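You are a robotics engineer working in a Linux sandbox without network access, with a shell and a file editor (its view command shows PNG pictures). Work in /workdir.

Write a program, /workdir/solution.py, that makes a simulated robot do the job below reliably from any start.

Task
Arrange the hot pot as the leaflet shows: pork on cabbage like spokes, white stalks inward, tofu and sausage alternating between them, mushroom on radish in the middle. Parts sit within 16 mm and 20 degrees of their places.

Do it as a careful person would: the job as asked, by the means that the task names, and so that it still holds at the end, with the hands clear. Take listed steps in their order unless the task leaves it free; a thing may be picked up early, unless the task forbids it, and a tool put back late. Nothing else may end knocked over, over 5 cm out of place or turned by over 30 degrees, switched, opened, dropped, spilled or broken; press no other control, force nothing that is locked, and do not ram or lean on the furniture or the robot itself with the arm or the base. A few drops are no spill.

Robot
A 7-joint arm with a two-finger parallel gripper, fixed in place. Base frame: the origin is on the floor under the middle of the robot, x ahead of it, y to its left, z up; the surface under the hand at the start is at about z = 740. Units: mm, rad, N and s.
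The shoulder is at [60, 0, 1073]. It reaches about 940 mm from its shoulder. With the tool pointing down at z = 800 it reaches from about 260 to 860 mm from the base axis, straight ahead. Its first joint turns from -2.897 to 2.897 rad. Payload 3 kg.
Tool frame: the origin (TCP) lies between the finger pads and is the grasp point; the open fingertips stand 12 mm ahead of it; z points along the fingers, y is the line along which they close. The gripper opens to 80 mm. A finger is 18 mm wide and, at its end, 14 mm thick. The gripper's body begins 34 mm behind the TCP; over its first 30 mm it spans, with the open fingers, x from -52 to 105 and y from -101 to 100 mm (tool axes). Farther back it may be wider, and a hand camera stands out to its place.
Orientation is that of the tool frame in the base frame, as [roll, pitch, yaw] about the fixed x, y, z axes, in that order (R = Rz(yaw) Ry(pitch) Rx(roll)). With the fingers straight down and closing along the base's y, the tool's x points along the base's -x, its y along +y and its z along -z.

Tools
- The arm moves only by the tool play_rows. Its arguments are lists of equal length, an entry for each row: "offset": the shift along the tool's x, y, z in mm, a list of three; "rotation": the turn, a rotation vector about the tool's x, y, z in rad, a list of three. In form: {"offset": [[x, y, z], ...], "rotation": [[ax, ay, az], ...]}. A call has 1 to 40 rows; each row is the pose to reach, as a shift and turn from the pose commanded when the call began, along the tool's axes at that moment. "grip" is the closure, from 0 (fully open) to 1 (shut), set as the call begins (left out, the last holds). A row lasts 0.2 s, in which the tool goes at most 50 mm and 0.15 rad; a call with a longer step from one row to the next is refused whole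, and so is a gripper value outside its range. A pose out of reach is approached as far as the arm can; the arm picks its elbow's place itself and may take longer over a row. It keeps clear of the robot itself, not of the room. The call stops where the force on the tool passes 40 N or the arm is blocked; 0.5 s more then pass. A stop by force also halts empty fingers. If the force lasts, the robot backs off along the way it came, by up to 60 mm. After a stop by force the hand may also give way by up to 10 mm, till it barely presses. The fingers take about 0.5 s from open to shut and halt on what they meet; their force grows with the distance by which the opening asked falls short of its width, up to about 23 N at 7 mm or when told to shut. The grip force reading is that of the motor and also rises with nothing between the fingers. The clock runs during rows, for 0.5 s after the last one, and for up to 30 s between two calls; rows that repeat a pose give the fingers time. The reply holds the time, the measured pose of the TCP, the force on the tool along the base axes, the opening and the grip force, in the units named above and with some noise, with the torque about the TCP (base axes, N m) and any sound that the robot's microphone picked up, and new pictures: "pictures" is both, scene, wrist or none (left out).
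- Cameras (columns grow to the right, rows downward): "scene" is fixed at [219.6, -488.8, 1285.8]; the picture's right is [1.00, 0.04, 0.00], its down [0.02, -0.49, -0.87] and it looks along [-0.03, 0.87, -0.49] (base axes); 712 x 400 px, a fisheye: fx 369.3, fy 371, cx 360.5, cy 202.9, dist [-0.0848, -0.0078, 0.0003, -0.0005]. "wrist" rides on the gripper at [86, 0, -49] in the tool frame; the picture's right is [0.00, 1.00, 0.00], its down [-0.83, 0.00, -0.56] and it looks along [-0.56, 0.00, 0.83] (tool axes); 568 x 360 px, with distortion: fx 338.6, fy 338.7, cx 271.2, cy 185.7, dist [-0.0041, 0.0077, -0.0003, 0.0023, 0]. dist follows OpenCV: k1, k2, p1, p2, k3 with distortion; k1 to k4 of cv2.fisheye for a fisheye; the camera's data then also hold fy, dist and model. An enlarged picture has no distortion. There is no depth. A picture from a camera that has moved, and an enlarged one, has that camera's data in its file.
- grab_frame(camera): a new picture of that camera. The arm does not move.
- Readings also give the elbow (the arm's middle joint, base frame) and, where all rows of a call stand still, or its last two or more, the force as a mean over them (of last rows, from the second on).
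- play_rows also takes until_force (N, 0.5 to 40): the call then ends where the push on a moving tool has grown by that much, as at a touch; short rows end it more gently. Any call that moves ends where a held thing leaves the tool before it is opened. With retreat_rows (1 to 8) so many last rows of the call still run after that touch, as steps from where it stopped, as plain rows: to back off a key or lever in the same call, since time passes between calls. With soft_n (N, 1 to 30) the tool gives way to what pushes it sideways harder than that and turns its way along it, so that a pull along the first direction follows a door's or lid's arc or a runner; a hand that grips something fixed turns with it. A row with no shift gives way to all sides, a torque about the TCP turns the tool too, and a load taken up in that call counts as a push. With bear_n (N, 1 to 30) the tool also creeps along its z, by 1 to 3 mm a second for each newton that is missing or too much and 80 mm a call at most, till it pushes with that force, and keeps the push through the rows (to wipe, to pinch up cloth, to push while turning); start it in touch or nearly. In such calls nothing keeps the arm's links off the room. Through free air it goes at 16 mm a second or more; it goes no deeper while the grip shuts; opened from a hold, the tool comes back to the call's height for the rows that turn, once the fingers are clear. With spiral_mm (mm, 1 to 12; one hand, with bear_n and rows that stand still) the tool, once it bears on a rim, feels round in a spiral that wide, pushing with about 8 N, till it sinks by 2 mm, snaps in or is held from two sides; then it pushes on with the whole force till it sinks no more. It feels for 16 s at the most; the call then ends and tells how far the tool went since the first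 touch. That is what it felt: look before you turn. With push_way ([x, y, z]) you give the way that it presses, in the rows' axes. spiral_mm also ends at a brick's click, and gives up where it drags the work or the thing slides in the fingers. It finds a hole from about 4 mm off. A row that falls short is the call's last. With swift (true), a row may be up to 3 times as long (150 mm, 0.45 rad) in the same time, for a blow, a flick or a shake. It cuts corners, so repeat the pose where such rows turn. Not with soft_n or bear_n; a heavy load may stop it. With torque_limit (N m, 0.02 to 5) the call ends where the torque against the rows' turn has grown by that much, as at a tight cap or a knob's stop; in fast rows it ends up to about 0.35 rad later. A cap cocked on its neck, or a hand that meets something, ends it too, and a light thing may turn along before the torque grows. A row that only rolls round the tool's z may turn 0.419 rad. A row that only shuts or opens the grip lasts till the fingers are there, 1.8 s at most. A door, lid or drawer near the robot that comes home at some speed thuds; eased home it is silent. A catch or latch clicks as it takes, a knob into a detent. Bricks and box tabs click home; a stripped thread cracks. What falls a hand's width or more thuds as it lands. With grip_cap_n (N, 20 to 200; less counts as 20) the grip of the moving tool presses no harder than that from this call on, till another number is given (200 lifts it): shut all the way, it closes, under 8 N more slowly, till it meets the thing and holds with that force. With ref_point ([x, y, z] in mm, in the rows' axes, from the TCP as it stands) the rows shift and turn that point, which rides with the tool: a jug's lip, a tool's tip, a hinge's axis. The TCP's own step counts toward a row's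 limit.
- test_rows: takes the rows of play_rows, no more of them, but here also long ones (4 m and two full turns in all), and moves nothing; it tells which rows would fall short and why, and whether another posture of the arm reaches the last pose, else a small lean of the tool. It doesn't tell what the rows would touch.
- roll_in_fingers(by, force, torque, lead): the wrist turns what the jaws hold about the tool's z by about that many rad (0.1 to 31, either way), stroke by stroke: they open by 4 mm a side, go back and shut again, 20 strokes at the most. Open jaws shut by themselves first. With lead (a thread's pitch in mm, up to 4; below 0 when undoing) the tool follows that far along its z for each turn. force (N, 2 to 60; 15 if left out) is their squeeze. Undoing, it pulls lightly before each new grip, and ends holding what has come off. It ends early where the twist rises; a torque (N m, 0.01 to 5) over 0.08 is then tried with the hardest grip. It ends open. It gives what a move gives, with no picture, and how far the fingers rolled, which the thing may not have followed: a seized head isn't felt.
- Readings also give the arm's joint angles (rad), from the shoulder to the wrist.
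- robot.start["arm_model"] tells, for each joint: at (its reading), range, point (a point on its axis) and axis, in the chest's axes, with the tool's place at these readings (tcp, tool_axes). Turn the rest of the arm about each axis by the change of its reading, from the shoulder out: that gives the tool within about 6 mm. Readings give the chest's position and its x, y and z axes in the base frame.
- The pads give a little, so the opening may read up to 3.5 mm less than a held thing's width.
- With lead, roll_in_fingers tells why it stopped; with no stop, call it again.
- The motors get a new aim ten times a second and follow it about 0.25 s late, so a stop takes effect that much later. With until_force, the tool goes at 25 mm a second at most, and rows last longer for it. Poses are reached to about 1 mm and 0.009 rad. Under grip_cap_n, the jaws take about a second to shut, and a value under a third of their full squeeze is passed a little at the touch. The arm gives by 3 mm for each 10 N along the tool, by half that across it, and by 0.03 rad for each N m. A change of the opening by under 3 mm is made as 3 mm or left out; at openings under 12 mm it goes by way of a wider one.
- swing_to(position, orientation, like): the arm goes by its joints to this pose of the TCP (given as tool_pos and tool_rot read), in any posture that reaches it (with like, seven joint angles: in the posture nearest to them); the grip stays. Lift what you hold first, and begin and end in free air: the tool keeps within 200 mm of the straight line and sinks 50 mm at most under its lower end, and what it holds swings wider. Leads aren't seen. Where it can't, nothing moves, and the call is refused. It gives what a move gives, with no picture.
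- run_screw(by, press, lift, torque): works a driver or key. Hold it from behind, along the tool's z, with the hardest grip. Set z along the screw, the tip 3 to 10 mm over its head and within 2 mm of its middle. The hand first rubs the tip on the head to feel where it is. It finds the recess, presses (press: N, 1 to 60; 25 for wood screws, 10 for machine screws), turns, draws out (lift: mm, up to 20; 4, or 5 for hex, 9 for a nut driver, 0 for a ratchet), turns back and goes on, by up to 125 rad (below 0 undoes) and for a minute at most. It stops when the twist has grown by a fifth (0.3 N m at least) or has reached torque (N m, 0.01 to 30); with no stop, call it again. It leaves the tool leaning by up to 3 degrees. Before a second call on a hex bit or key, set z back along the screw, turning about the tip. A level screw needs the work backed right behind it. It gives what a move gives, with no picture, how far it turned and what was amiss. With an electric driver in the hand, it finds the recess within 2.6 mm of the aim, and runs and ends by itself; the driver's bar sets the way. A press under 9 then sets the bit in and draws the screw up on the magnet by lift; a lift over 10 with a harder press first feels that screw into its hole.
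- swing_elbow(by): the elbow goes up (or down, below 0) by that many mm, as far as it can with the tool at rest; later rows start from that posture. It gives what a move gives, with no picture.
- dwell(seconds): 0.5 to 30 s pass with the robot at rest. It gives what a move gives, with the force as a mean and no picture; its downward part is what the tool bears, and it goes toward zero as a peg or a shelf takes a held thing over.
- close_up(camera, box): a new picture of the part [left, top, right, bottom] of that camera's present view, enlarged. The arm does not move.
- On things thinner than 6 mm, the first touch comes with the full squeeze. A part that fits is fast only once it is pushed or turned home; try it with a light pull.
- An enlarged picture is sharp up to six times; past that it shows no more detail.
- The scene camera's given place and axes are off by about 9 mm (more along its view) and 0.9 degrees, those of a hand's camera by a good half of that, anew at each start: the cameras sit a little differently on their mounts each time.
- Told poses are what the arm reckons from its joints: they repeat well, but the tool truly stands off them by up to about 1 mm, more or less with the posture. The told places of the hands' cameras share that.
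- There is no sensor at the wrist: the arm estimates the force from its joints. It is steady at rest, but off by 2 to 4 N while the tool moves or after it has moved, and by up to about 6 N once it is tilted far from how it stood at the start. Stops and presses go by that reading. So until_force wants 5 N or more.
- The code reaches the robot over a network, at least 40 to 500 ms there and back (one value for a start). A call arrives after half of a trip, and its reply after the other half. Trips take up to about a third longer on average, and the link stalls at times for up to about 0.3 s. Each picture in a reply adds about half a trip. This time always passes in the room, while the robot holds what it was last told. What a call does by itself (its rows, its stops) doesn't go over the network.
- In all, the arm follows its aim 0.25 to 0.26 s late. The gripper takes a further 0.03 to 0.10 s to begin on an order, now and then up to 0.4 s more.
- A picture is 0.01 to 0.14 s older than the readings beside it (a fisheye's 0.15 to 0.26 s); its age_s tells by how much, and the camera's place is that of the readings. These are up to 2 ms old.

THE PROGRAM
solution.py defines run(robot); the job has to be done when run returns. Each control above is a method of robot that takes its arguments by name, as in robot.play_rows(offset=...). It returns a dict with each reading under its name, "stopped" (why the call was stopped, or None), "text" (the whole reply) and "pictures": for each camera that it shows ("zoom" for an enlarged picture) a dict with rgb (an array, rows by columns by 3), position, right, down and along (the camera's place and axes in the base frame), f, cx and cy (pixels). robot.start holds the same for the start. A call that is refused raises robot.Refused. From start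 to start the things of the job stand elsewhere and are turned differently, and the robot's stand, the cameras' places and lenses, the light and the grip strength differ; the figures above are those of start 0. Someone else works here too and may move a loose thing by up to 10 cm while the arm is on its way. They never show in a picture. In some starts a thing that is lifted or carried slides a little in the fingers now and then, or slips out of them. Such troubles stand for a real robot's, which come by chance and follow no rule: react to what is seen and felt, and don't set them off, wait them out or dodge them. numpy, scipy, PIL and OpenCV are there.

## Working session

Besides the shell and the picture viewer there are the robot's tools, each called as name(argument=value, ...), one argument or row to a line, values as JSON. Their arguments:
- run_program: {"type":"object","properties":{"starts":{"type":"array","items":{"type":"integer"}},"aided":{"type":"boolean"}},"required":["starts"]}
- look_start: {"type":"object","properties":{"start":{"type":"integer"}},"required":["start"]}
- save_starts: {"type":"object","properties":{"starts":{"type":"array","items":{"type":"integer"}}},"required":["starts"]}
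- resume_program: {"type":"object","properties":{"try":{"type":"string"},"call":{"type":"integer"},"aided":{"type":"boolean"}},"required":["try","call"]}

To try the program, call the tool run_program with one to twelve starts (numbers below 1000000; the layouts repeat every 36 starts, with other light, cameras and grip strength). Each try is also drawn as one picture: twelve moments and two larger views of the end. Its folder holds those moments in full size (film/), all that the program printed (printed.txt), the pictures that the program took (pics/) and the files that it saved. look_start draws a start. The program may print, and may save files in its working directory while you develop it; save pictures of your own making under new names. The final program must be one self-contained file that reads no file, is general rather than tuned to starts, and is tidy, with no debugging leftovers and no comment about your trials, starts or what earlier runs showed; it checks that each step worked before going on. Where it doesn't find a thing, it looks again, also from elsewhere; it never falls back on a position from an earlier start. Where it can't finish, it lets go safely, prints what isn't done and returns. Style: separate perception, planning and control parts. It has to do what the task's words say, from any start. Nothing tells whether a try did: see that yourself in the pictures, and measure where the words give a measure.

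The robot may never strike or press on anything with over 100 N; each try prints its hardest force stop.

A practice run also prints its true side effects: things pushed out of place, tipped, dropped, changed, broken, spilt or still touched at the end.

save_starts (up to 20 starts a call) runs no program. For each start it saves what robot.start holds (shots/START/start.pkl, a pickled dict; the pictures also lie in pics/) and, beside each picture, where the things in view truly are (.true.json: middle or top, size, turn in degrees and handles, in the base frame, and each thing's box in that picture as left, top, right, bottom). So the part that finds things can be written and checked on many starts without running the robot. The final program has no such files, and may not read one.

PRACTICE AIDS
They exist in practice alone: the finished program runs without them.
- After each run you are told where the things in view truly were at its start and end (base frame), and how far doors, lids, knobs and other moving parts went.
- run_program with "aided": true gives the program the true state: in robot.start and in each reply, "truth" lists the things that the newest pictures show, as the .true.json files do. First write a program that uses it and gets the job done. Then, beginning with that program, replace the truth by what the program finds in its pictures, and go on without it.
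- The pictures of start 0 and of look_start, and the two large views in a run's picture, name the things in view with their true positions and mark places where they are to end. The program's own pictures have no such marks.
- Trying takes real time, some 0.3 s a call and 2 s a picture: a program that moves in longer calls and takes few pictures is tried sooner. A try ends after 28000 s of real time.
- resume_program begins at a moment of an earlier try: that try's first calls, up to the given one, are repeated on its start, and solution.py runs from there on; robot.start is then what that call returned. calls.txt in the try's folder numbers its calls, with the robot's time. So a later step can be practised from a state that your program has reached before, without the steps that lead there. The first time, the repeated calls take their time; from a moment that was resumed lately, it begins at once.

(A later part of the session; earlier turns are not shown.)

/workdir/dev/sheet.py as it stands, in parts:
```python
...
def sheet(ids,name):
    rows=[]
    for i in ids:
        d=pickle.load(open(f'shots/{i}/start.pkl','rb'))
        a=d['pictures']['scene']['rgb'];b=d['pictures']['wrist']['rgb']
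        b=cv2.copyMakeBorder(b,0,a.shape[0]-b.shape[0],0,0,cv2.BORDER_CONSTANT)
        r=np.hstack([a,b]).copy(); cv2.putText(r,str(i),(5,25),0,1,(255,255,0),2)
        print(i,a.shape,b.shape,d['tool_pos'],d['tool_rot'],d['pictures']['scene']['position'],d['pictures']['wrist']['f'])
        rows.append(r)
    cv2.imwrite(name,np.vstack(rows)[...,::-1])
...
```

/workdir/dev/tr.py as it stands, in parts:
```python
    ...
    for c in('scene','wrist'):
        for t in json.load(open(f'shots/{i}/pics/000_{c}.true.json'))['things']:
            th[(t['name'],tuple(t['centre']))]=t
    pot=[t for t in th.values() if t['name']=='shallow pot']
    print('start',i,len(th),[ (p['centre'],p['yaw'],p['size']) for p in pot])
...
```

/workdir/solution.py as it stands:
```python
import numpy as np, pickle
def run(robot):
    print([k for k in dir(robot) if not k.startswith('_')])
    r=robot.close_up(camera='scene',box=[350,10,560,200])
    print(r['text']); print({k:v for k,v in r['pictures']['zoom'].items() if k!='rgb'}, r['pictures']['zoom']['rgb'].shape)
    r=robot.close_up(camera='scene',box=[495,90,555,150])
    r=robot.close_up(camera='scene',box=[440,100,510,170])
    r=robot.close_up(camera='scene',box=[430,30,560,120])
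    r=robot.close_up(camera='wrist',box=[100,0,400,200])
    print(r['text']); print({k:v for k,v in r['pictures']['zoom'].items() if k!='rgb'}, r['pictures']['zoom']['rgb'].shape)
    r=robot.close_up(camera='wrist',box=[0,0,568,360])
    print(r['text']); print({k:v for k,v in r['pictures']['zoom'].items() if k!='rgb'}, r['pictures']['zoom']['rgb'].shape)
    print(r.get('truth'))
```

View /workdir/runs/003_start10/film.png

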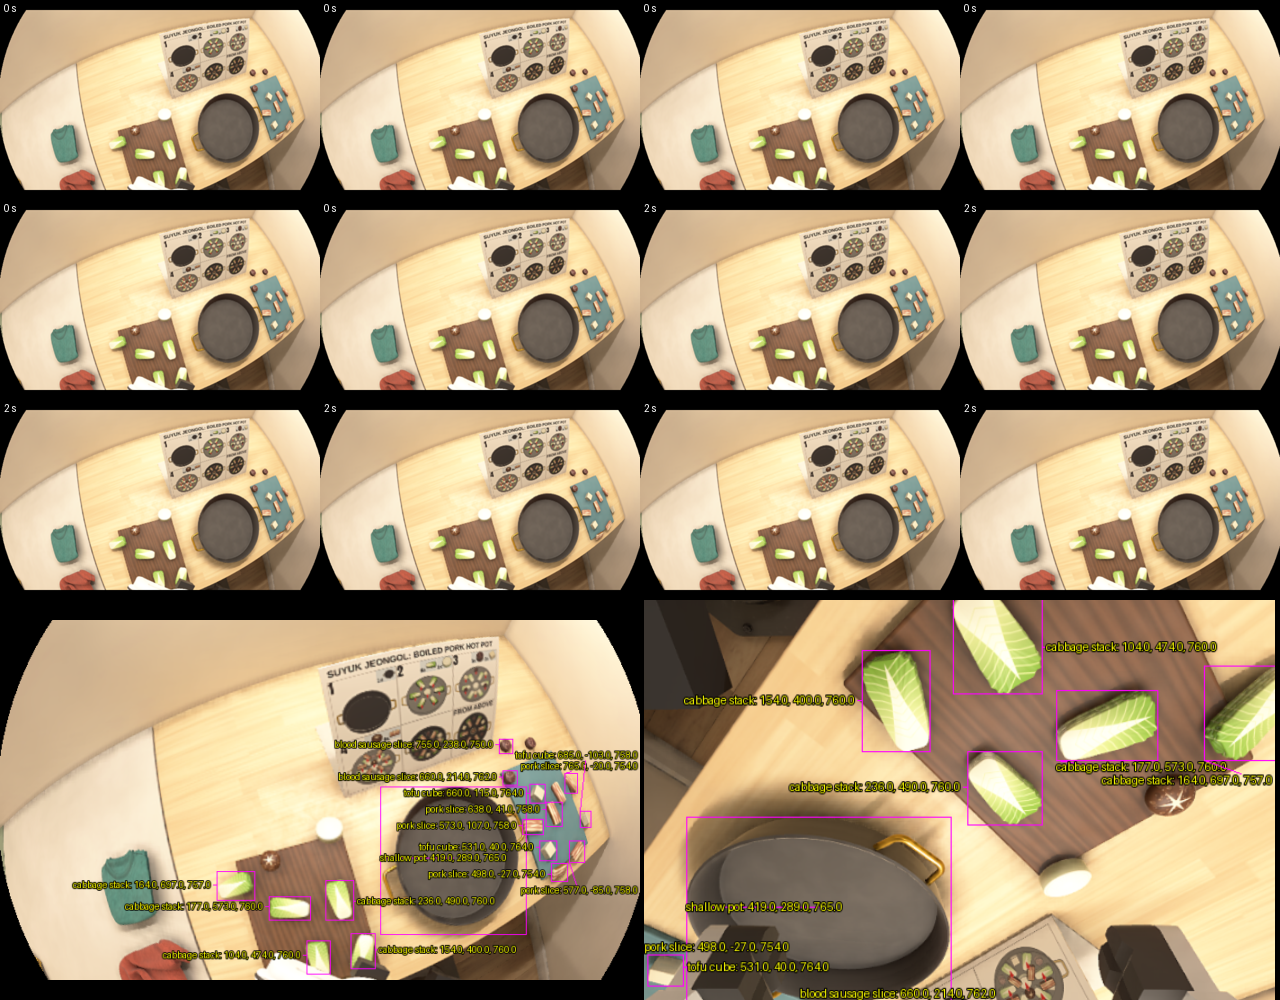

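View /workdir/runs/003_start10/pics/001_zoom.png

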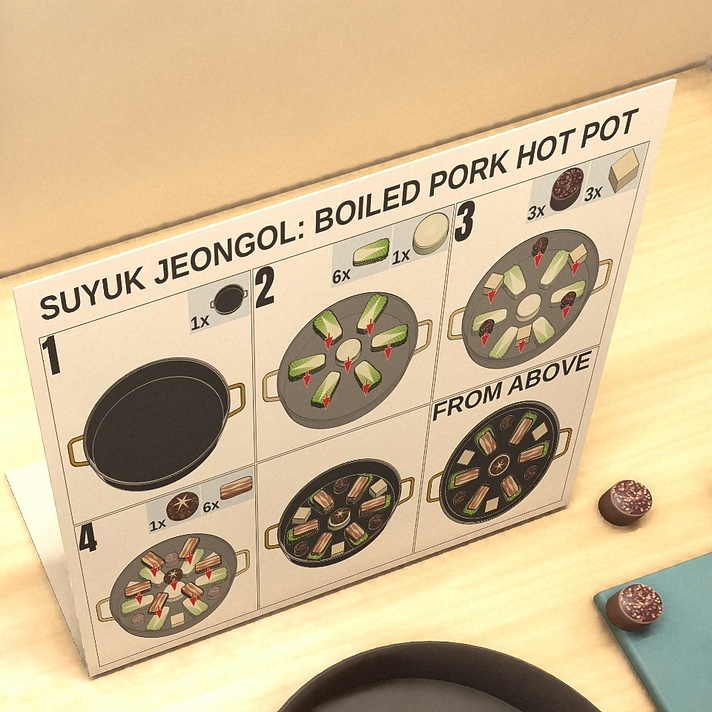

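View /workdir/runs/003_start10/pics/002_zoom.png

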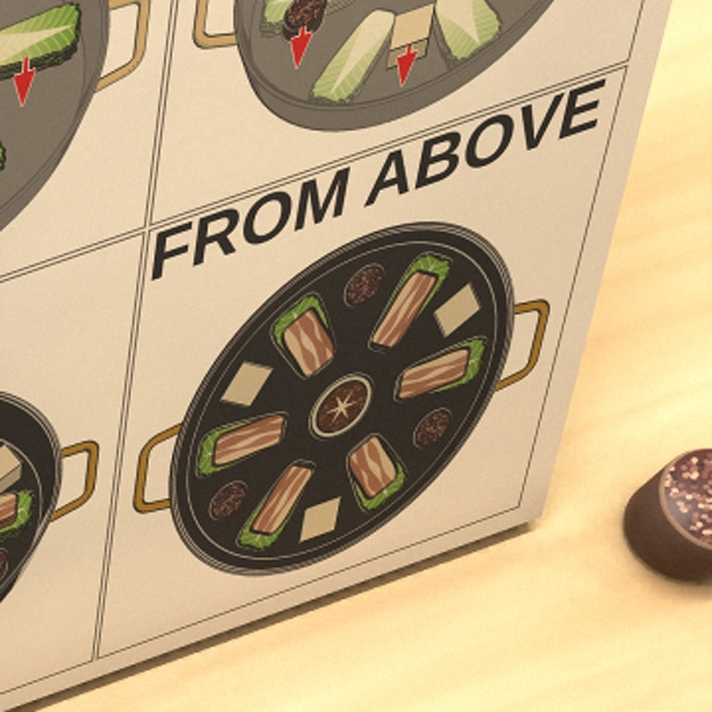

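```bash
cd /workdir; cat > dev/rect.py <<'E'
import cv2,numpy as np
im=cv2.imread('runs/003_start10/pics/002_zoom.png')
src=np.float32([[150.5,227],[627,65],[520,507],[97.5,658]])
W,H=1000,1000
M=cv2.getPerspectiveTransform(src,np.float32([[0,0],[W,0],[W,H],[0,H]]))
o=cv2.warpPerspective(im,M,(W,H),flags=cv2.INTER_CUBIC)
g=cv2.cvtColor(o,cv2.COLOR_BGR2GRAY)
m=(g<110).astype(np.uint8); m=cv2.morphologyEx(m,cv2.MORPH_CLOSE,np.ones((7,7)))
c=max(cv2.findContours(m,0,1)[0],key=cv2.contourArea); m[:]=0; cv2.drawContours(m,[c],0,1,-1)
m=cv2.morphologyEx(m,cv2.MORPH_OPEN,cv2.getStructuringElement(2,(401,401)))
c=max(cv2.findContours(m,0,1)[0],key=cv2.contourArea); print(cv2.fitEllipse(c),cv2.boundingRect(c))
x,y,w,h=cv2.boundingRect(c)
s=3.0
A=np.array([[300*s/w,0,600-(x+w/2)*300*s/w],[0,300*s/h,500-(y+h/2)*300*s/h],[0,0,1]])
o=cv2.warpPerspective(im,A@M,(1200,1000),flags=cv2.INTER_CUBIC)
for r in range(20,160,20): cv2.circle(o,(600,500),int(r*s),(255,255,0),1)
for a in range(0,360,30): cv2.line(o,(600,500),(int(600+480*np.cos(np.radians(a))),int(500+480*np.sin(np.radians(a)))),(255,255,0),1)
cv2.imwrite('dev/leaf.png',o)
E
python3 dev/rect.py
```

```text
((494.6816711425781, 564.8335571289062), (765.4629516601562, 774.6541748046875), 59.778255462646484) (99, 178, 792, 774)
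```

View /workdir/dev/leaf.png

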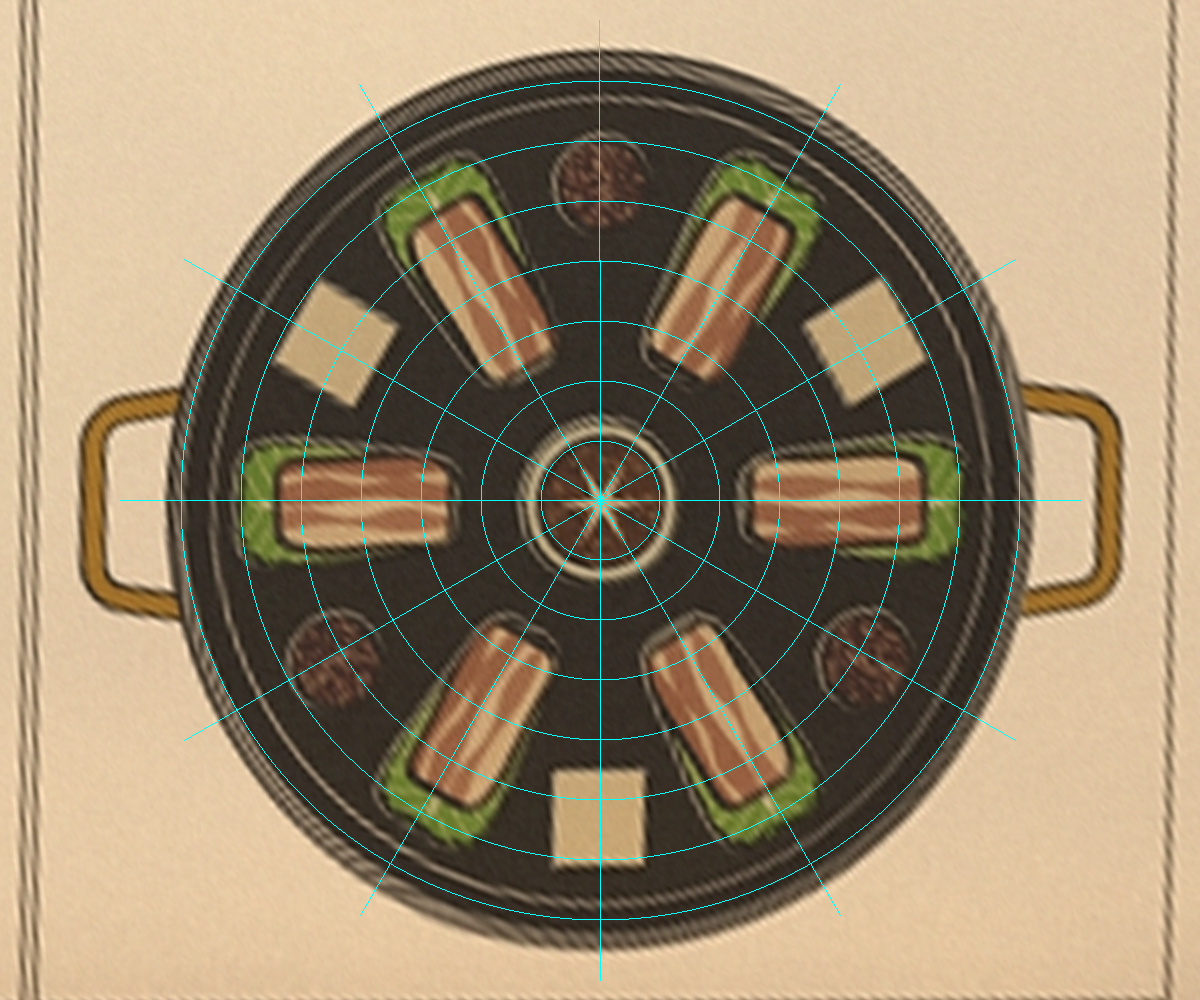

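```bash
cd /workdir; cat > dev/geo.py <<'E'
import pickle,json,numpy as np,cv2
def proj(p,P):
    P=np.asarray(P,float); d=P-np.asarray(p['position']); R=np.array([p['right'],p['down'],p['along']]); c=d@R.T
    z=np.maximum(c[...,2],1e-6); x=c[...,0]/z;y=c[...,1]/z
    k=p.get('dist')
    if k is not None and p.get('model')=='fisheye':
        r=np.hypot(x,y);t=np.arctan(r);td=t*(1+k[0]*t**2+k[1]*t**4+k[2]*t**6+k[3]*t**8);s=td/np.maximum(r,1e-9);x=x*s;y=y*s
    elif k is not None:
        r2=x*x+y*y;s=1+k[0]*r2+k[1]*r2*r2+k[4]*r2**3
        x,y=x*s+2*k[2]*x*y+k[3]*(r2+2*x*x),y*s+k[2]*(r2+2*y*y)+2*k[3]*x*y
    return np.stack([p['f']*x+p['cx'],p.get('fy',p['f'])*y+p['cy']],-1)
def truth(i):
    th={}
    for c in('scene','wrist'):
        for t in json.load(open(f'shots/{i}/pics/000_{c}.true.json'))['things']:
            th[(t['name'],tuple(t['centre']))]=t
    return list(th.values())
def potframe(th):
    p=[t for t in th if t['name']=='shallow pot'][0];a=np.radians(p['yaw'])
    return np.array(p['centre'][:2]),np.array([[np.cos(a),np.sin(a)],[-np.sin(a),np.cos(a)]])
def ortho(p,c,A,z,ur=(-600,700),vr=(-400,450),s=1.0):
    u,v=np.meshgrid(np.arange(ur[0],ur[1],1/s),np.arange(vr[1],vr[0],-1/s))
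    xy=c+np.stack([u,v],-1)@A
    q=proj(p,np.dstack([xy,np.full(u.shape,z)])).astype(np.float32)
    return cv2.remap(p['rgb'],q[...,0],q[...,1],cv2.INTER_LINEAR)
def grid(o,ur=(-600,700),vr=(-400,450),s=1.0):
    o=o.copy()
    for u in range(ur[0],ur[1],100):
        x=int((u-ur[0])*s);cv2.line(o,(x,0),(x,o.shape[0]),(0,255,255),1);cv2.putText(o,str(u),(x+2,12),0,.4,(255,0,0),1)
    for v in range(vr[0],vr[1],100):
        y=int((vr[1]-v)*s);cv2.line(o,(0,y),(o.shape[1],y),(0,255,255),1);cv2.putText(o,str(v),(2,y-2),0,.4,(255,0,0),1)
    return o
E
cat > dev/o1.py <<'E'
from geo import *
out=[]
for i,cam,z in[(11,'wrist',740),(11,'wrist',0),(1,'scene',740),(10,'scene',740),(7,'scene',740),(2,'wrist',740)]:
    d=pickle.load(open(f'shots/{i}/start.pkl','rb'));c,A=potframe(truth(i))
    out.append(grid(ortho(d['pictures'][cam],c,A,z,ur=(-700,900),vr=(-500,600),s=.45),ur=(-700,900),vr=(-500,600),s=.45))
cv2.imwrite('dev/o.png',np.vstack([np.hstack(out[k:k+2]) for k in(0,2,4)])[...,::-1])
for i in range(12):
    th=truth(i);c,A=potframe(th)
    print(i,'base at',np.round(A@(-c)),' '.join(f"{t['name'][0]}{np.round(A@(np.array(t['centre'][:2])-c)).astype(int)}" for t in sorted(th,key=lambda t:t['name']) if t['name'][0]!='s'))
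E
PYTHONPATH=dev python3 dev/o1.py
```

```text
Traceback (most recent call last):
  File "/workdir/dev/o1.py", line 1, in <module>
    from geo import *
  File "/workdir/dev/geo.py", line 1, in <module>
    import pickle,json,numpy as np,cv2
ModuleNotFoundError: No module named 'cv2'
```

View /workdir/dev/o.png

```text
The path /workdir/dev/o.png does not exist. Please provide a valid path.
```

```bash
cd /workdir; echo $PYTHONPATH; python3 dev/o1.py
```

```text
0 base at [ -99. -607.] b[319 172] c[-460 -164] c[-323 -160] c[-256 -118] c[-413  -71] c[-339  -14] c[-265   -8] p[ 275 -176] p[ 333 -141] p[ 422 -120] p[255 -41] p[328 -47] t[251  18] t[325  22] t[416 -19]
1 base at [ -46. -549.] b[364 180] b[269 141] c[-412 -139] c[-331  -75] c[-392  -14] c[-466   81] c[-278   26] p[ 257 -155] p[ 345 -151] p[ 462 -170] p[383   8] p[334 -28] t[231  30] t[327  40] t[457  81]
2 base at [   8. -601.] b[296 132] b[375 105] c[-446 -156] c[-330 -105] c[-240 -160] c[-465   41] c[-418  -62] p[ 247 -164] p[ 385 -127] p[ 463 -172] p[235 -13] p[445 134] t[466 -95] t[331  48] t[404  48]
3 base at [ -89. -452.] b[368 198] b[428 174] c[-451 -131] c[-349 -107] c[-265 -123] c[-442  -16] c[-333   -9] p[ 238 -176] p[ 334 -154] p[437 -60] p[259 -22] p[322 -26] t[ 482 -160] t[312  58] t[467 113]
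4 base at [-194. -514.] b[405 170] b[281 154] c[-428 -120] c[-314 -176] c[-226 -162] c[-453   60] c[-329   12] p[243 -72] p[ 330 -195] p[ 408 -138] p[ 470 -141] p[335 -89] t[264  27] t[338  26] t[450  29]
5 base at [  32. -558.] b[324 187] b[254 172] c[-440 -125] c[-360 -108] c[-278 -123] c[-454   13] c[-320   25] p[ 270 -163] p[ 319 -131] p[ 393 -134] p[325 -42] p[457 -91] t[251  34] t[240 -21] t[464  79]
6 base at [-242. -451.] b[423 135] b[296 129] c[-456 -125] c[-359 -114] c[-269 -114] c[-444  -12] c[-370   -4] p[ 263 -145] p[383 -93] p[ 393 -165] p[269 -61] p[330 -21] t[462 -85] t[330  48] t[478  48]
7 base at [-147. -595.] b[355 204] b[432 132] c[-453 -112] c[-353 -141] c[-252  -97] c[-416   25] c[-324   14] p[ 244 -129] p[ 327 -143] p[ 421 -174] p[258 -33] p[341 -22] t[270  50] t[343  48] t[474 -54]
8 base at [-151. -432.] b[324 188] b[431 152] c[-468 -148] c[-376 -140] c[-266 -113] c[-426  -11] c[-342   16] p[ 243 -145] p[ 327 -140] p[ 449 -127] p[247 -14] p[321 -16] t[249  55] t[351  46] t[456  65]
9 base at [-136. -503.] b[373 174] b[238 165] c[-424 -137] c[-325 -107] c[-264 -151] c[-461   27] c[-325    4] p[ 245 -167] p[ 343 -131] p[ 453 -176] p[251 -66] p[335 -23] t[262  47] t[336  46] t[436 -95]
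10 base at [ -92. -501.] b[223 117] b[274 202] c[-354  -92] c[-266 -109] c[-372   30] c[-469  108] c[-272   13] p[463  26] p[ 279 -168] p[ 376 -153] p[238 -20] p[330 -21] t[255 -97] t[293  47] t[465 -89]
11 base at [ -47. -642.] b[424 159] b[246 127] c[-459 -121] c[-346 -155] c[-264 -206] c[-450   58] c[-366  -56] p[ 231 -209] p[ 321 -214] p[ 400 -156] p[270  -8] p[345  17] t[ 458 -187] t[461  55] t[ 325 -132]/workdir/dev/geo.py:24: RuntimeWarning: overflow encountered in cast
  q=proj(p,np.dstack([xy,np.full(u.shape,z)])).astype(np.float32)
```

View /workdir/dev/o.png

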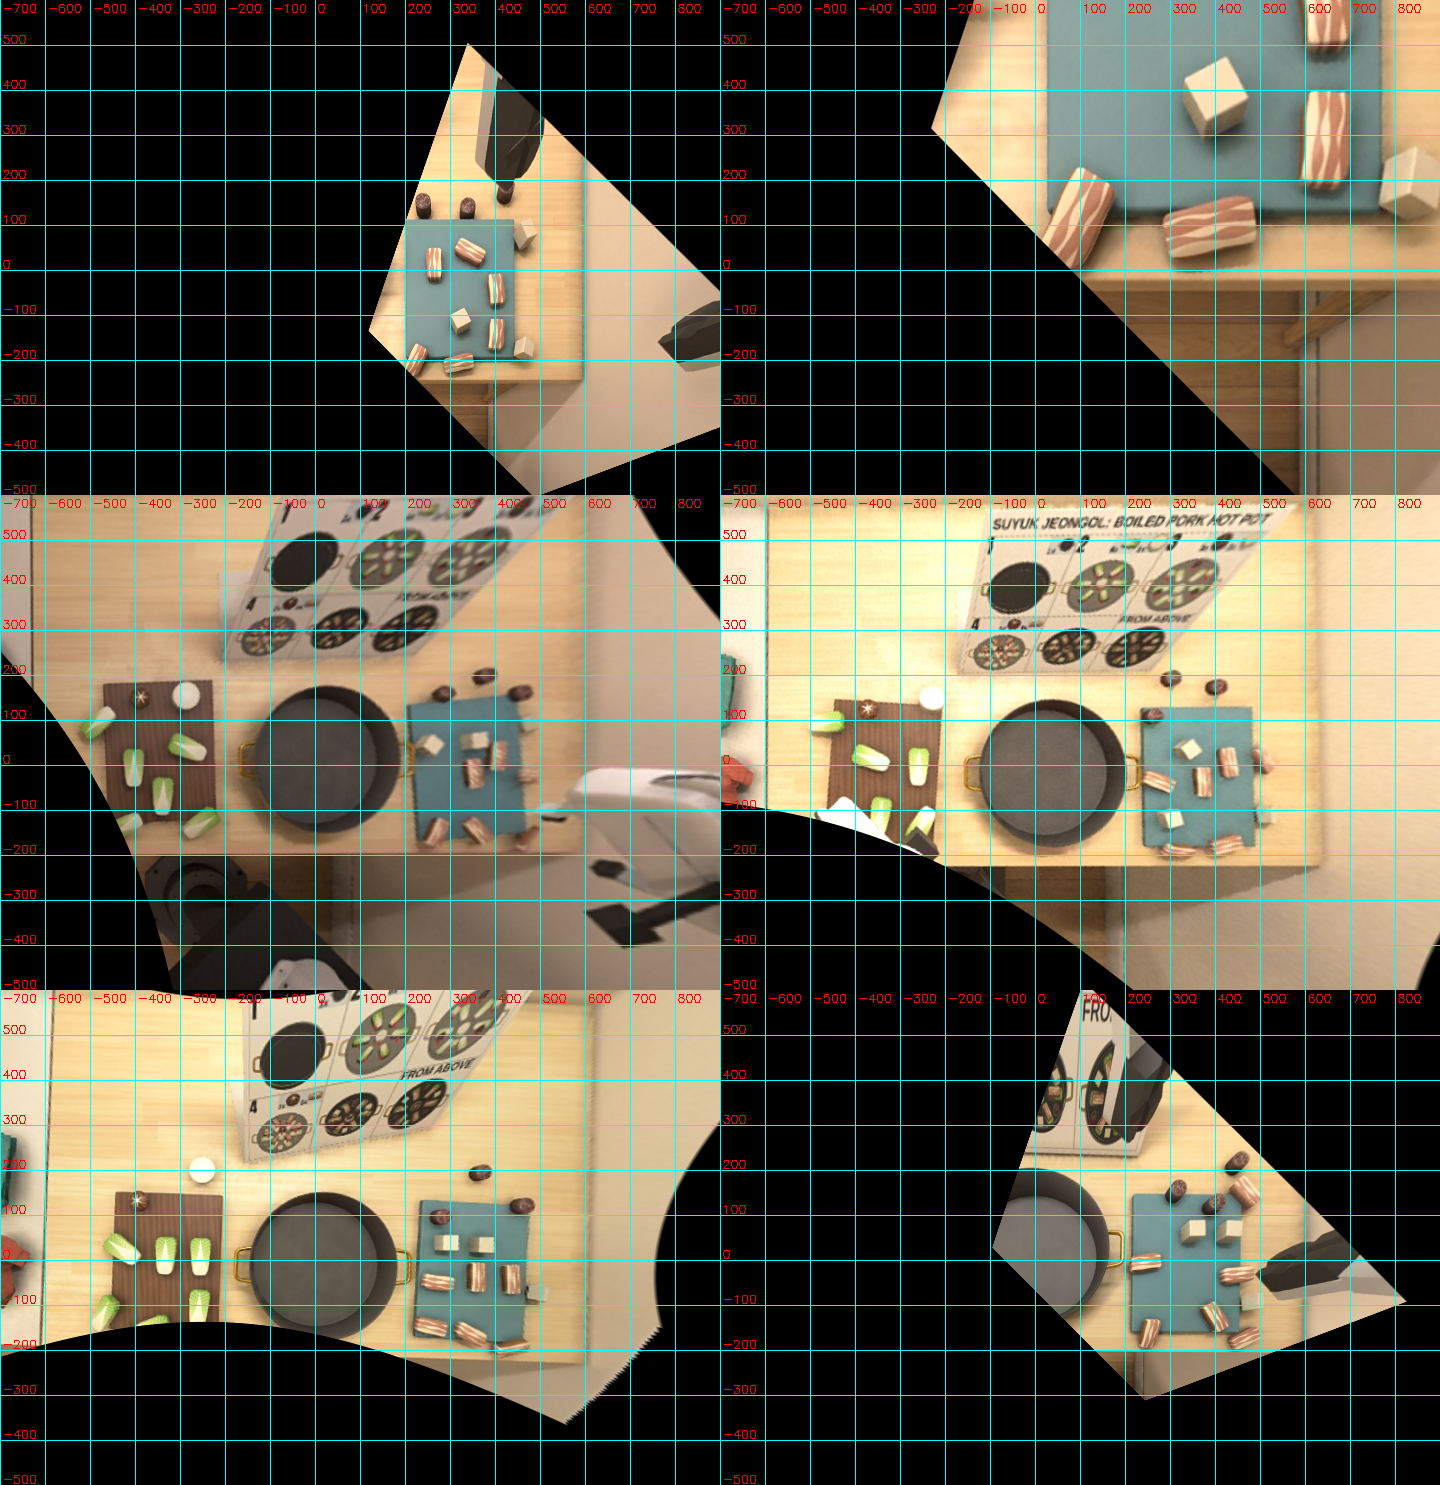

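```bash
cd /workdir; cat > dev/mv.py <<'E'
import numpy as np, pickle, cv2
from scipy.spatial.transform import Rotation as Rot
DOWN=np.diag([-1.,1,-1])
def rv(v): return Rot.from_rotvec(v).as_matrix()
def ori(psi,tilt=(0,0)): return rv([tilt[0],tilt[1],0])@rv([0,0,psi])@DOWN
class Arm:
    def __init__(s,robot):
        s.r=robot;s.last=robot.start;s.log=[]
    def pose(s): return np.array(s.last['tool_pos']),Rot.from_euler('xyz',s.last['tool_rot']).as_matrix()
    def state(s):
        p,R=s.pose(); z=-R[:,2]; ax=np.cross([0,0,1],z); n=np.linalg.norm(ax)
        t=ax/max(n,1e-9)*np.arctan2(n,z[2]); Y=rv(-t)@R@DOWN; psi=np.arctan2(Y[1,0],Y[0,0])
        q=s.last['joint angles']; g=q[0]+q[2]-q[6]
        psi+=2*np.pi*np.round((g-psi)/2/np.pi)
        return np.array([*p,psi,t[0],t[1]])
    def go(s,*wps,step=45,**kw):
        a=s.state();rows=[]
        for b in wps:
            b=np.array(list(b)+[0]*(6-len(b)),float)
            n=int(np.ceil(max(np.linalg.norm(b[:3]-a[:3])/step,(abs(b[3]-a[3])+np.linalg.norm(b[4:]-a[4:]))/.13,1)))
            rows+=[a+(b-a)*k/n for k in range(1,n+1)];a=b
        while rows:
            ch,rows=rows[:20],rows[20:];p,R=s.pose()
            k=dict(kw)
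            if rows:k.pop('pictures',None)
            s.last=s.r.play_rows(offset=[(R.T@(c[:3]-p)).tolist() for c in ch],rotation=[Rot.from_matrix(R.T@ori(c[3],c[4:])).as_rotvec().tolist() for c in ch],**k)
            if s.last['stopped']: print('STOP',s.last['stopped']);break
        L=s.last
        print('go',np.round(a,2),'err',np.round(s.state()-a,3),'q',L['joint angles'],'F',L['ft_force'],L['finger_gap'],L['gripper_force'])
        return L
    def pic(s,tag,box=None,cam='wrist'):
        r=s.r.grab_frame(camera=cam) if box is None else s.r.close_up(camera=cam,box=box)
        p=list(r['pictures'].values())[0]
        s.log.append(dict(tag=tag,pic=p,tool_pos=s.last['tool_pos'],tool_rot=s.last['tool_rot'],truth=r.get('truth')));return p
    def save(s): pickle.dump(s.log,open('log.pkl','wb'))
def wrap(psi,p):
    az=np.arctan2(p[1],p[0]-60); return az+(psi-az+2.3)%(2*np.pi)-2.3
def look(target,dist,psi,lean):
    """state so that camera looks at target; lean = camera's angle off vertical"""
    t=(np.radians(34.15)-lean); tilt=rv([0,0,psi])@np.array([0,t,0])
    R=ori(psi,tilt); d=R@np.array([-.5616,0,.8275]); p=np.array(target)-d*dist-R@np.array([86,0,-49.])
    return [*p,psi,tilt[0],tilt[1]]
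E
cat > dev/e1.py <<'E'
def run(robot):
    A=Arm(robot);th=robot.start['truth']
    pot=[t for t in th if t['name']=='shallow pot'][0];c=np.array(pot['centre'][:2]);a=np.radians(pot['yaw']);U=np.array([np.cos(a),np.sin(a)]);V=np.array([-U[1],U[0]])
    psi=a+np.pi/2
    for u,v in[(330,0),(0,0),(-330,0)]:
        A.go(look([*(c+u*U+v*V),750],400,psi,np.radians(15)));A.pic('survey')
    print(A.last['text'])
    for u,v in[(-330,0),(330,0)]:
        A.go(look([*(c+u*U+v*V),750],300,psi,np.radians(34)));A.pic('survey')
    for t in th:
        if t['tilt']>0 and t['name'][0] in 'pt' :
            for dp in(0,1.2):
                A.go(look(t['centre'],200,psi+dp,np.radians(30)));A.pic('near');A.pic('near',[177,120,377,246])
    A.go([*c,1000,psi])
    A.go(look([*(c+V*300),870],330,psi,np.radians(70)));A.pic('leaf')
    A.pic('scene',cam='scene')
    A.save()
E
cat dev/mv.py dev/e1.py > solution.py
```

```text
(no output)
```

run_program(
  starts=[1],
  aided=true,
)

```text
start 1: the program ran to its end; ended at 31 s after 26 calls; force stops 0; side effects: none; picture: runs/004_start1/film.png
truly, at the start (base frame, mm): shallow pot middle [421.0, 356.0, 765.0], turned -45.0 degrees; cabbage stack middle [32.0, 549.0, 758.0], turned 163.0 degrees; pork slice middle [493.0, 65.0, 758.0], turned 21.0 degrees; tofu cube middle [606.0, 214.0, 764.0], turned 9.0 degrees; cabbage stack middle [134.0, 537.0, 760.0], turned 43.0 degrees; pork slice middle [558.0, 5.0, 758.0], turned 87.0 degrees; tofu cube middle [681.0, 153.0, 764.0], turned -38.0 degrees; cabbage stack middle [134.0, 623.0, 760.0], turned 46.0 degrees; pork slice middle [628.0, -91.0, 754.0], turned 7.0 degrees; tofu cube middle [802.0, 90.0, 759.0], turned 64.0 degrees; cabbage stack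 middle [149.0, 743.0, 757.0], turned 173.0 degrees; pork slice middle [698.0, 91.0, 758.0], turned 42.0 degrees; blood sausage slice middle [806.0, 226.0, 750.0], turned 98.0 degrees; cabbage stack middle [243.0, 571.0, 760.0], turned 112.0 degrees; pork slice middle [637.0, 100.0, 758.0], turned 52.0 degrees; blood sausage slice middle [711.0, 265.0, 756.0], turned 136.0 degrees
truly, at the end (base frame, mm): shallow pot middle [421.0, 356.0, 765.0], turned -45.0 degrees; cabbage stack middle [32.0, 549.0, 758.0], turned 163.0 degrees; tofu cube middle [606.0, 214.0, 764.0], turned 9.0 degrees; cabbage stack middle [134.0, 537.0, 760.0], turned 43.0 degrees; cabbage stack middle [134.0, 623.0, 760.0], turned 46.0 degrees; tofu cube middle [802.0, 90.0, 759.0], turned 64.0 degrees; cabbage stack middle [149.0, 743.0, 757.0], turned 173.0 degrees; pork slice middle [698.0, 91.0, 758.0], turned 42.0 degrees; cabbage stack middle [243.0, 571.0, 760.0], turned 112.0 degrees; pork slice middle [637.0, 100.0, 758.0], turned 52.0 degrees; cabbage stack middle [151.0, 438.0, 758.0], turned -7.0 degrees; blood sausage slice middle [822.0, 154.0, 762.0], turned -35.0 degrees; radish round middle [317.0, 652.0, 761.0], turned -44.0 degrees; shiitake mushroom middle [247.0, 717.0, 761.0], turned -46.0 degrees; leaflet middle [647.0, 576.0, 873.0], turned -43.0 degrees; vegetable board middle [199.0, 607.0, 746.0], turned -43.0 degrees
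0e+02  1.06187e+03  7.90000e-01 -2.40000e-01
  2.40000e-01] err [-1.005  0.695 -1.775 -0.005 -0.004 -0.005] q [0.684, -0.023, 0.098, 2.08, -0.005, 1.419, 0.003] F [1.1, -0.7, -1.0] 80.1 0.0
go [ 1.60460e+02  5.62150e+02  1.06187e+03  7.90000e-01 -2.40000e-01
  2.40000e-01] err [-3.590e-01 -7.500e-01  1.225e+00  3.000e-03  3.000e-03  1.000e-03] q [0.984, 0.262, 0.391, 1.733, 0.087, 1.442, 0.565] F [-1.0, 1.0, -2.1] 80.1 0.1
time_s: 7.7
tool_pos: [160.1, 561.4, 1063.1]
tool_rot: [3.138, -0.333, -2.353]
ft_force: [-1.0, 1.0, -2.1]
moment: [-0.17, -0.04, 0.01]
finger_gap: 80.1
gripper_force: 0.1
joint angles: [0.984, 0.262, 0.391, 1.733, 0.087, 1.442, 0.565]
elbow: [120.1, 147.1, 1358.0]
joints allow a turn about the tool's z of: [1.571, -4.887]
chest position: [-0.1, -0.0, 1072.8]
chest axes: [[1.0, 0.0, 0.0], [0.0, 1.0, 0.0], [0.0, 0.0, 1.0]]
go [ 1.2970e+02  5.3139e+02  9.4947e+02  7.9000e-01 -0.0000e+00  0.0000e+00] err [ 0.198 -0.592 -0.865  0.002 -0.001  0.006] q [1.035, 0.141, 0.407, 2.246, -0.072, 0.77, 0.703] F [1.8, 2.1, -1.0] 80.1 0.1
go [ 5.9639e+02  6.4700e+01  9.4947e+02  7.9000e-01 -0.0000e+00  0.0000e+00] err [-7.920e-01  1.098e+00  2.435e+00 -1.000e-03  2.000e-03 -4.000e-03] q [0.431, 0.14, -0.312, 2.234, 0.061, 0.773, -0.705] F [1.1, 0.8, -2.2] 80.1 0.0
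go [ 6.154e+02 -1.036e+02  8.721e+02  7.900e-01 -5.000e-02  5.000e-02] err [ 0.101 -0.299  0.501 -0.002  0.002  0.001] q [0.239, 0.393, -0.415, 2.133, 0.154, 0.696, -1.056] F [2.3, 1.5, -1.3] 80.1 0.0
go [ 6.3518e+02 -1.0731e+02  8.7210e+02  1.9900e+00 -7.0000e-02 -3.0000e-02] err [ 0.422  0.21   0.001  0.002  0.    -0.002] q [0.007, 0.389, -0.182, 2.124, 0.014, 0.593, -2.159] F [1.3, 1.5, -2.5] 80.1 0.1
go [ 7.894e+02  7.740e+01  8.771e+02  7.900e-01 -5.000e-02  5.000e-02] err [-0.499 -0.799 -0.599  0.002 -0.007 -0.003] q [0.333, 0.853, -0.307, 1.311, 0.204, 1.065, -0.77] F [-0.1, -0.1, -1.1] 80.1 0.0
go [ 8.0918e+02  7.3690e+01  8.7710e+02  1.9900e+00 -7.0000e-02 -3.0000e-02] err [-0.078 -0.19   0.601 -0.003  0.004  0.006] q [0.188, 0.859, -0.112, 1.279, 0.024, 0.991, -1.88] F [-0.8, 1.3, -1.9] 80.1 0.1
go [4.21e+02 3.56e+02 1.00e+03 7.90e-01 0.00e+00 0.00e+00] err [-0.4   -0.4   -2.3   -0.006 -0.005 -0.01 ] q [0.777, -0.031, 0.005, 2.311, -0.014, 0.86, 0.009] F [2.9, 1.1, -1.5] 80.1 0.0
go [ 4.8341e+02  4.1841e+02  9.9345e+02  7.9000e-01  4.4000e-01 -4.4000e-01] err [-0.107  0.893  0.648  0.005  0.006  0.007] q [0.757, 0.108, 0.038, 2.424, 0.101, -0.014, -0.096] F [2.9, 3.4, -0.3] 80.1 0.0
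```

```bash
cd /workdir; cat > dev/show.py <<'E'
import pickle,sys,numpy as np,cv2
def montage(ims,cols,name,w=568,h=360):
    ims=[cv2.resize(i,(w,h),interpolation=cv2.INTER_AREA) for i in ims]
    while len(ims)%cols: ims.append(np.zeros((h,w,3),np.uint8))
    cv2.imwrite(name,np.vstack([np.hstack(ims[k:k+cols]) for k in range(0,len(ims),cols)])[...,::-1])
if __name__=='__main__':
    L=pickle.load(open(sys.argv[1]+'/log.pkl','rb'))
    ids=eval(sys.argv[3]) if len(sys.argv)>3 else range(len(L))
    montage([L[i]['pic']['rgb'] for i in ids],int(sys.argv[2]),'dev/m.png')
E
python3 dev/show.py runs/004_start1 3 "range(15)"; python3 -c "
import pickle
L=pickle.load(open('runs/004_start1/log.pkl','rb'))
seen={}
for l in L:
  for t in l['truth']: seen[(t['name'],tuple(t['centre']))]=t
for k,t in seen.items():
  if t['name'][:4] not in('cabb','pork','tofu','bloo'): print(t)
"
```

```text
{'name': 'shallow pot', 'centre': [421.0, 356.0, 765.0], 'size': [365.0, 300.0, 51.0], 'yaw': -45.0, 'tilt': 0, 'foot_top_z': [740.0, 791.0]}
{'name': 'radish round', 'centre': [317.0, 652.0, 761.0], 'size': [56.0, 56.0, 18.0], 'yaw': -44.0, 'tilt': 0, 'foot_top_z': [752.0, 770.0]}
{'name': 'shiitake mushroom', 'centre': [247.0, 717.0, 761.0], 'size': [44.0, 44.0, 19.0], 'yaw': -46.0, 'tilt': 0, 'foot_top_z': [752.0, 771.0]}
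{'name': 'leaflet', 'centre': [647.0, 576.0, 873.0], 'size': [420.0, 193.0, 265.0], 'yaw': -43.0, 'tilt': 0, 'foot_top_z': [740.0, 1005.0]}
{'name': 'vegetable board', 'centre': [199.0, 607.0, 746.0], 'size': [235.0, 300.0, 12.0], 'yaw': -43.0, 'tilt': 0, 'foot_top_z': [740.0, 752.0]}
```

View /workdir/dev/m.png

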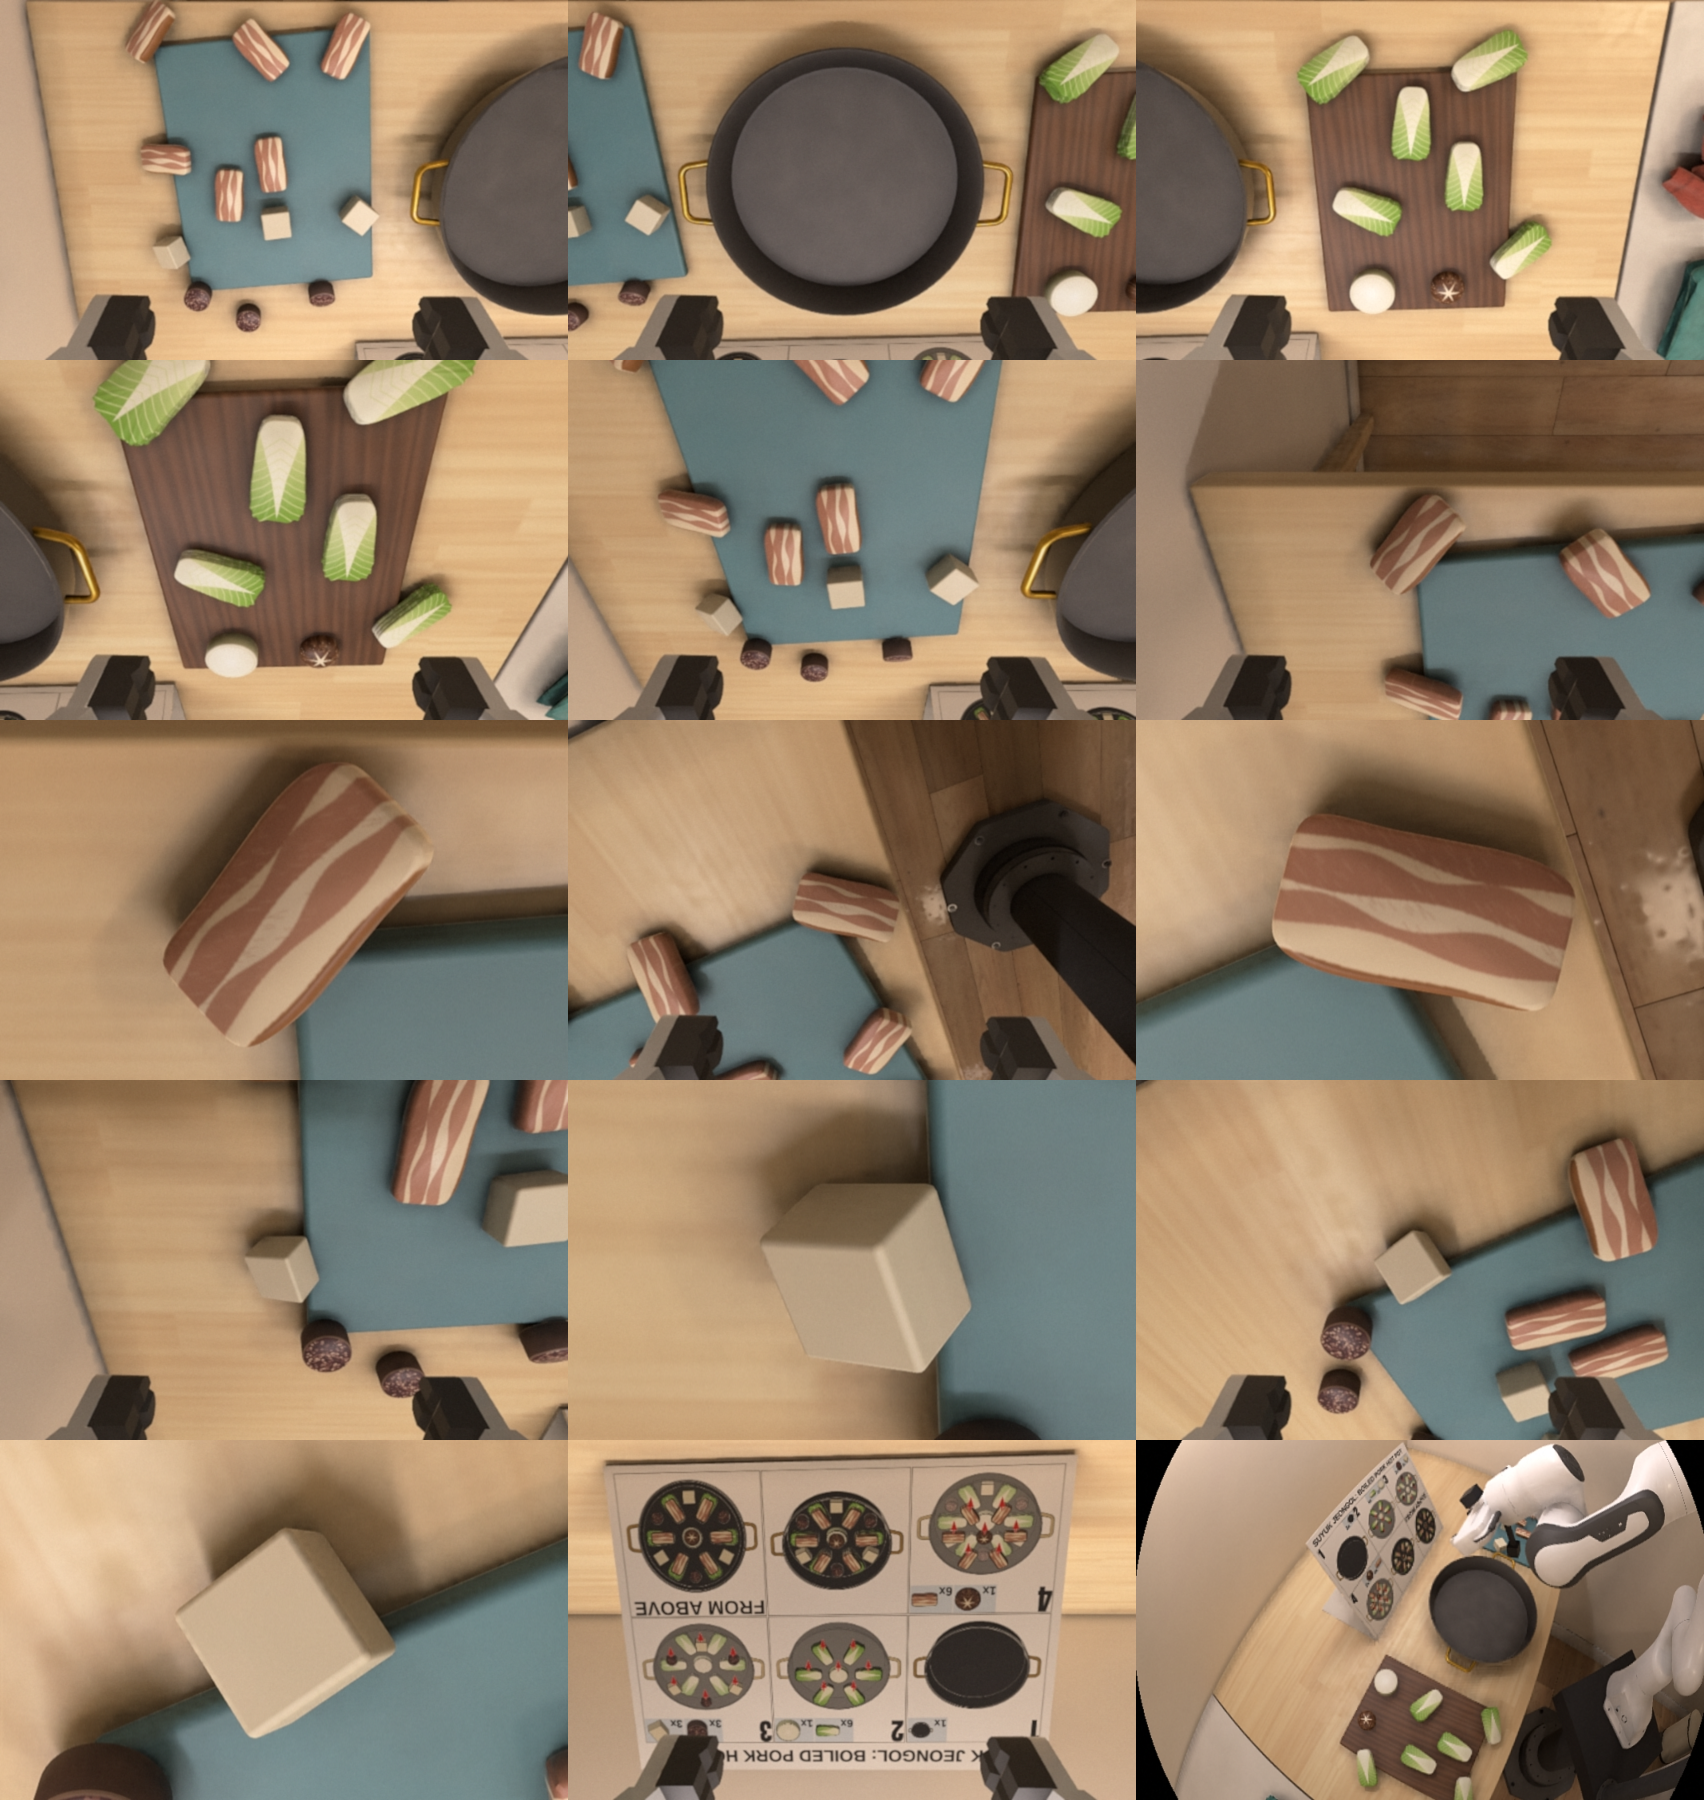

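```bash
cd /workdir; sed -i '1a np.set_printoptions(suppress=True,linewidth=200)' dev/mv.py; cat > dev/e2.py <<'E'
def run(robot):
    A=Arm(robot);th=robot.start['truth']
    pot=[t for t in th if t['name']=='shallow pot'][0];c=np.array(pot['centre'][:2]);a=np.radians(pot['yaw']);U=np.array([np.cos(a),np.sin(a)]);V=np.array([-U[1],U[0]])
    sc=robot.start['pictures']['scene'];P=np.array([400,-30,1200.]);d=P-sc['position'];az=np.arctan2(d[1],d[0])
    def box(P,r):
        cc=np.array([sc['right'],sc['down'],sc['along']])@(P-sc['position']);rr=np.hypot(*cc[:2]);t=np.arctan2(rr,cc[2]);t*=1-.085*t*t
        x,y=sc['cx']+sc['f']*t*cc[0]/rr,sc['cy']+sc['f']*t*cc[1]/rr
        return [max(0,int(x-r)),max(0,int(y-r)),int(x+r),int(y+r)]
    for dp in(np.pi/2,np.pi):
        A.go([*P,az+dp]);robot.dwell(seconds=.5);A.pic('hand',box(P+[0,0,60],70),'scene')
    A.go([*P,az+np.pi],grip=.5);robot.dwell(seconds=.5);A.pic('hand',box(P+[0,0,20],40),'scene');A.pic('w')
    A.go([*P,az+np.pi],grip=1);robot.dwell(seconds=.5);A.pic('w')
    psi=a+np.pi/2
    A.go([*c,900,psi],[*c,775,psi])
    A.go([*c,745,psi],until_force=5,step=3);print(A.last['text']);print(robot.dwell(seconds=.5)['text'])
    A.go([*c,850,psi]);q=c-V*190
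    A.go([*q,850,psi+np.pi],[*q,775,psi+np.pi])
    A.go([*q,740,psi+np.pi],until_force=5,step=3);print(A.last['text']);print(robot.dwell(seconds=.5)['text'])
    A.go([*q,850,psi+np.pi],grip=0)
    A.go([*c,1000,psi])
    A.go(look([*(c+V*300),870],330,psi,np.radians(70)));A.pic('leaf');A.pic('leaf',[10,0,260,170])
    A.save()
E
cat dev/mv.py dev/e2.py > solution.py
```

```text
(no output)
```

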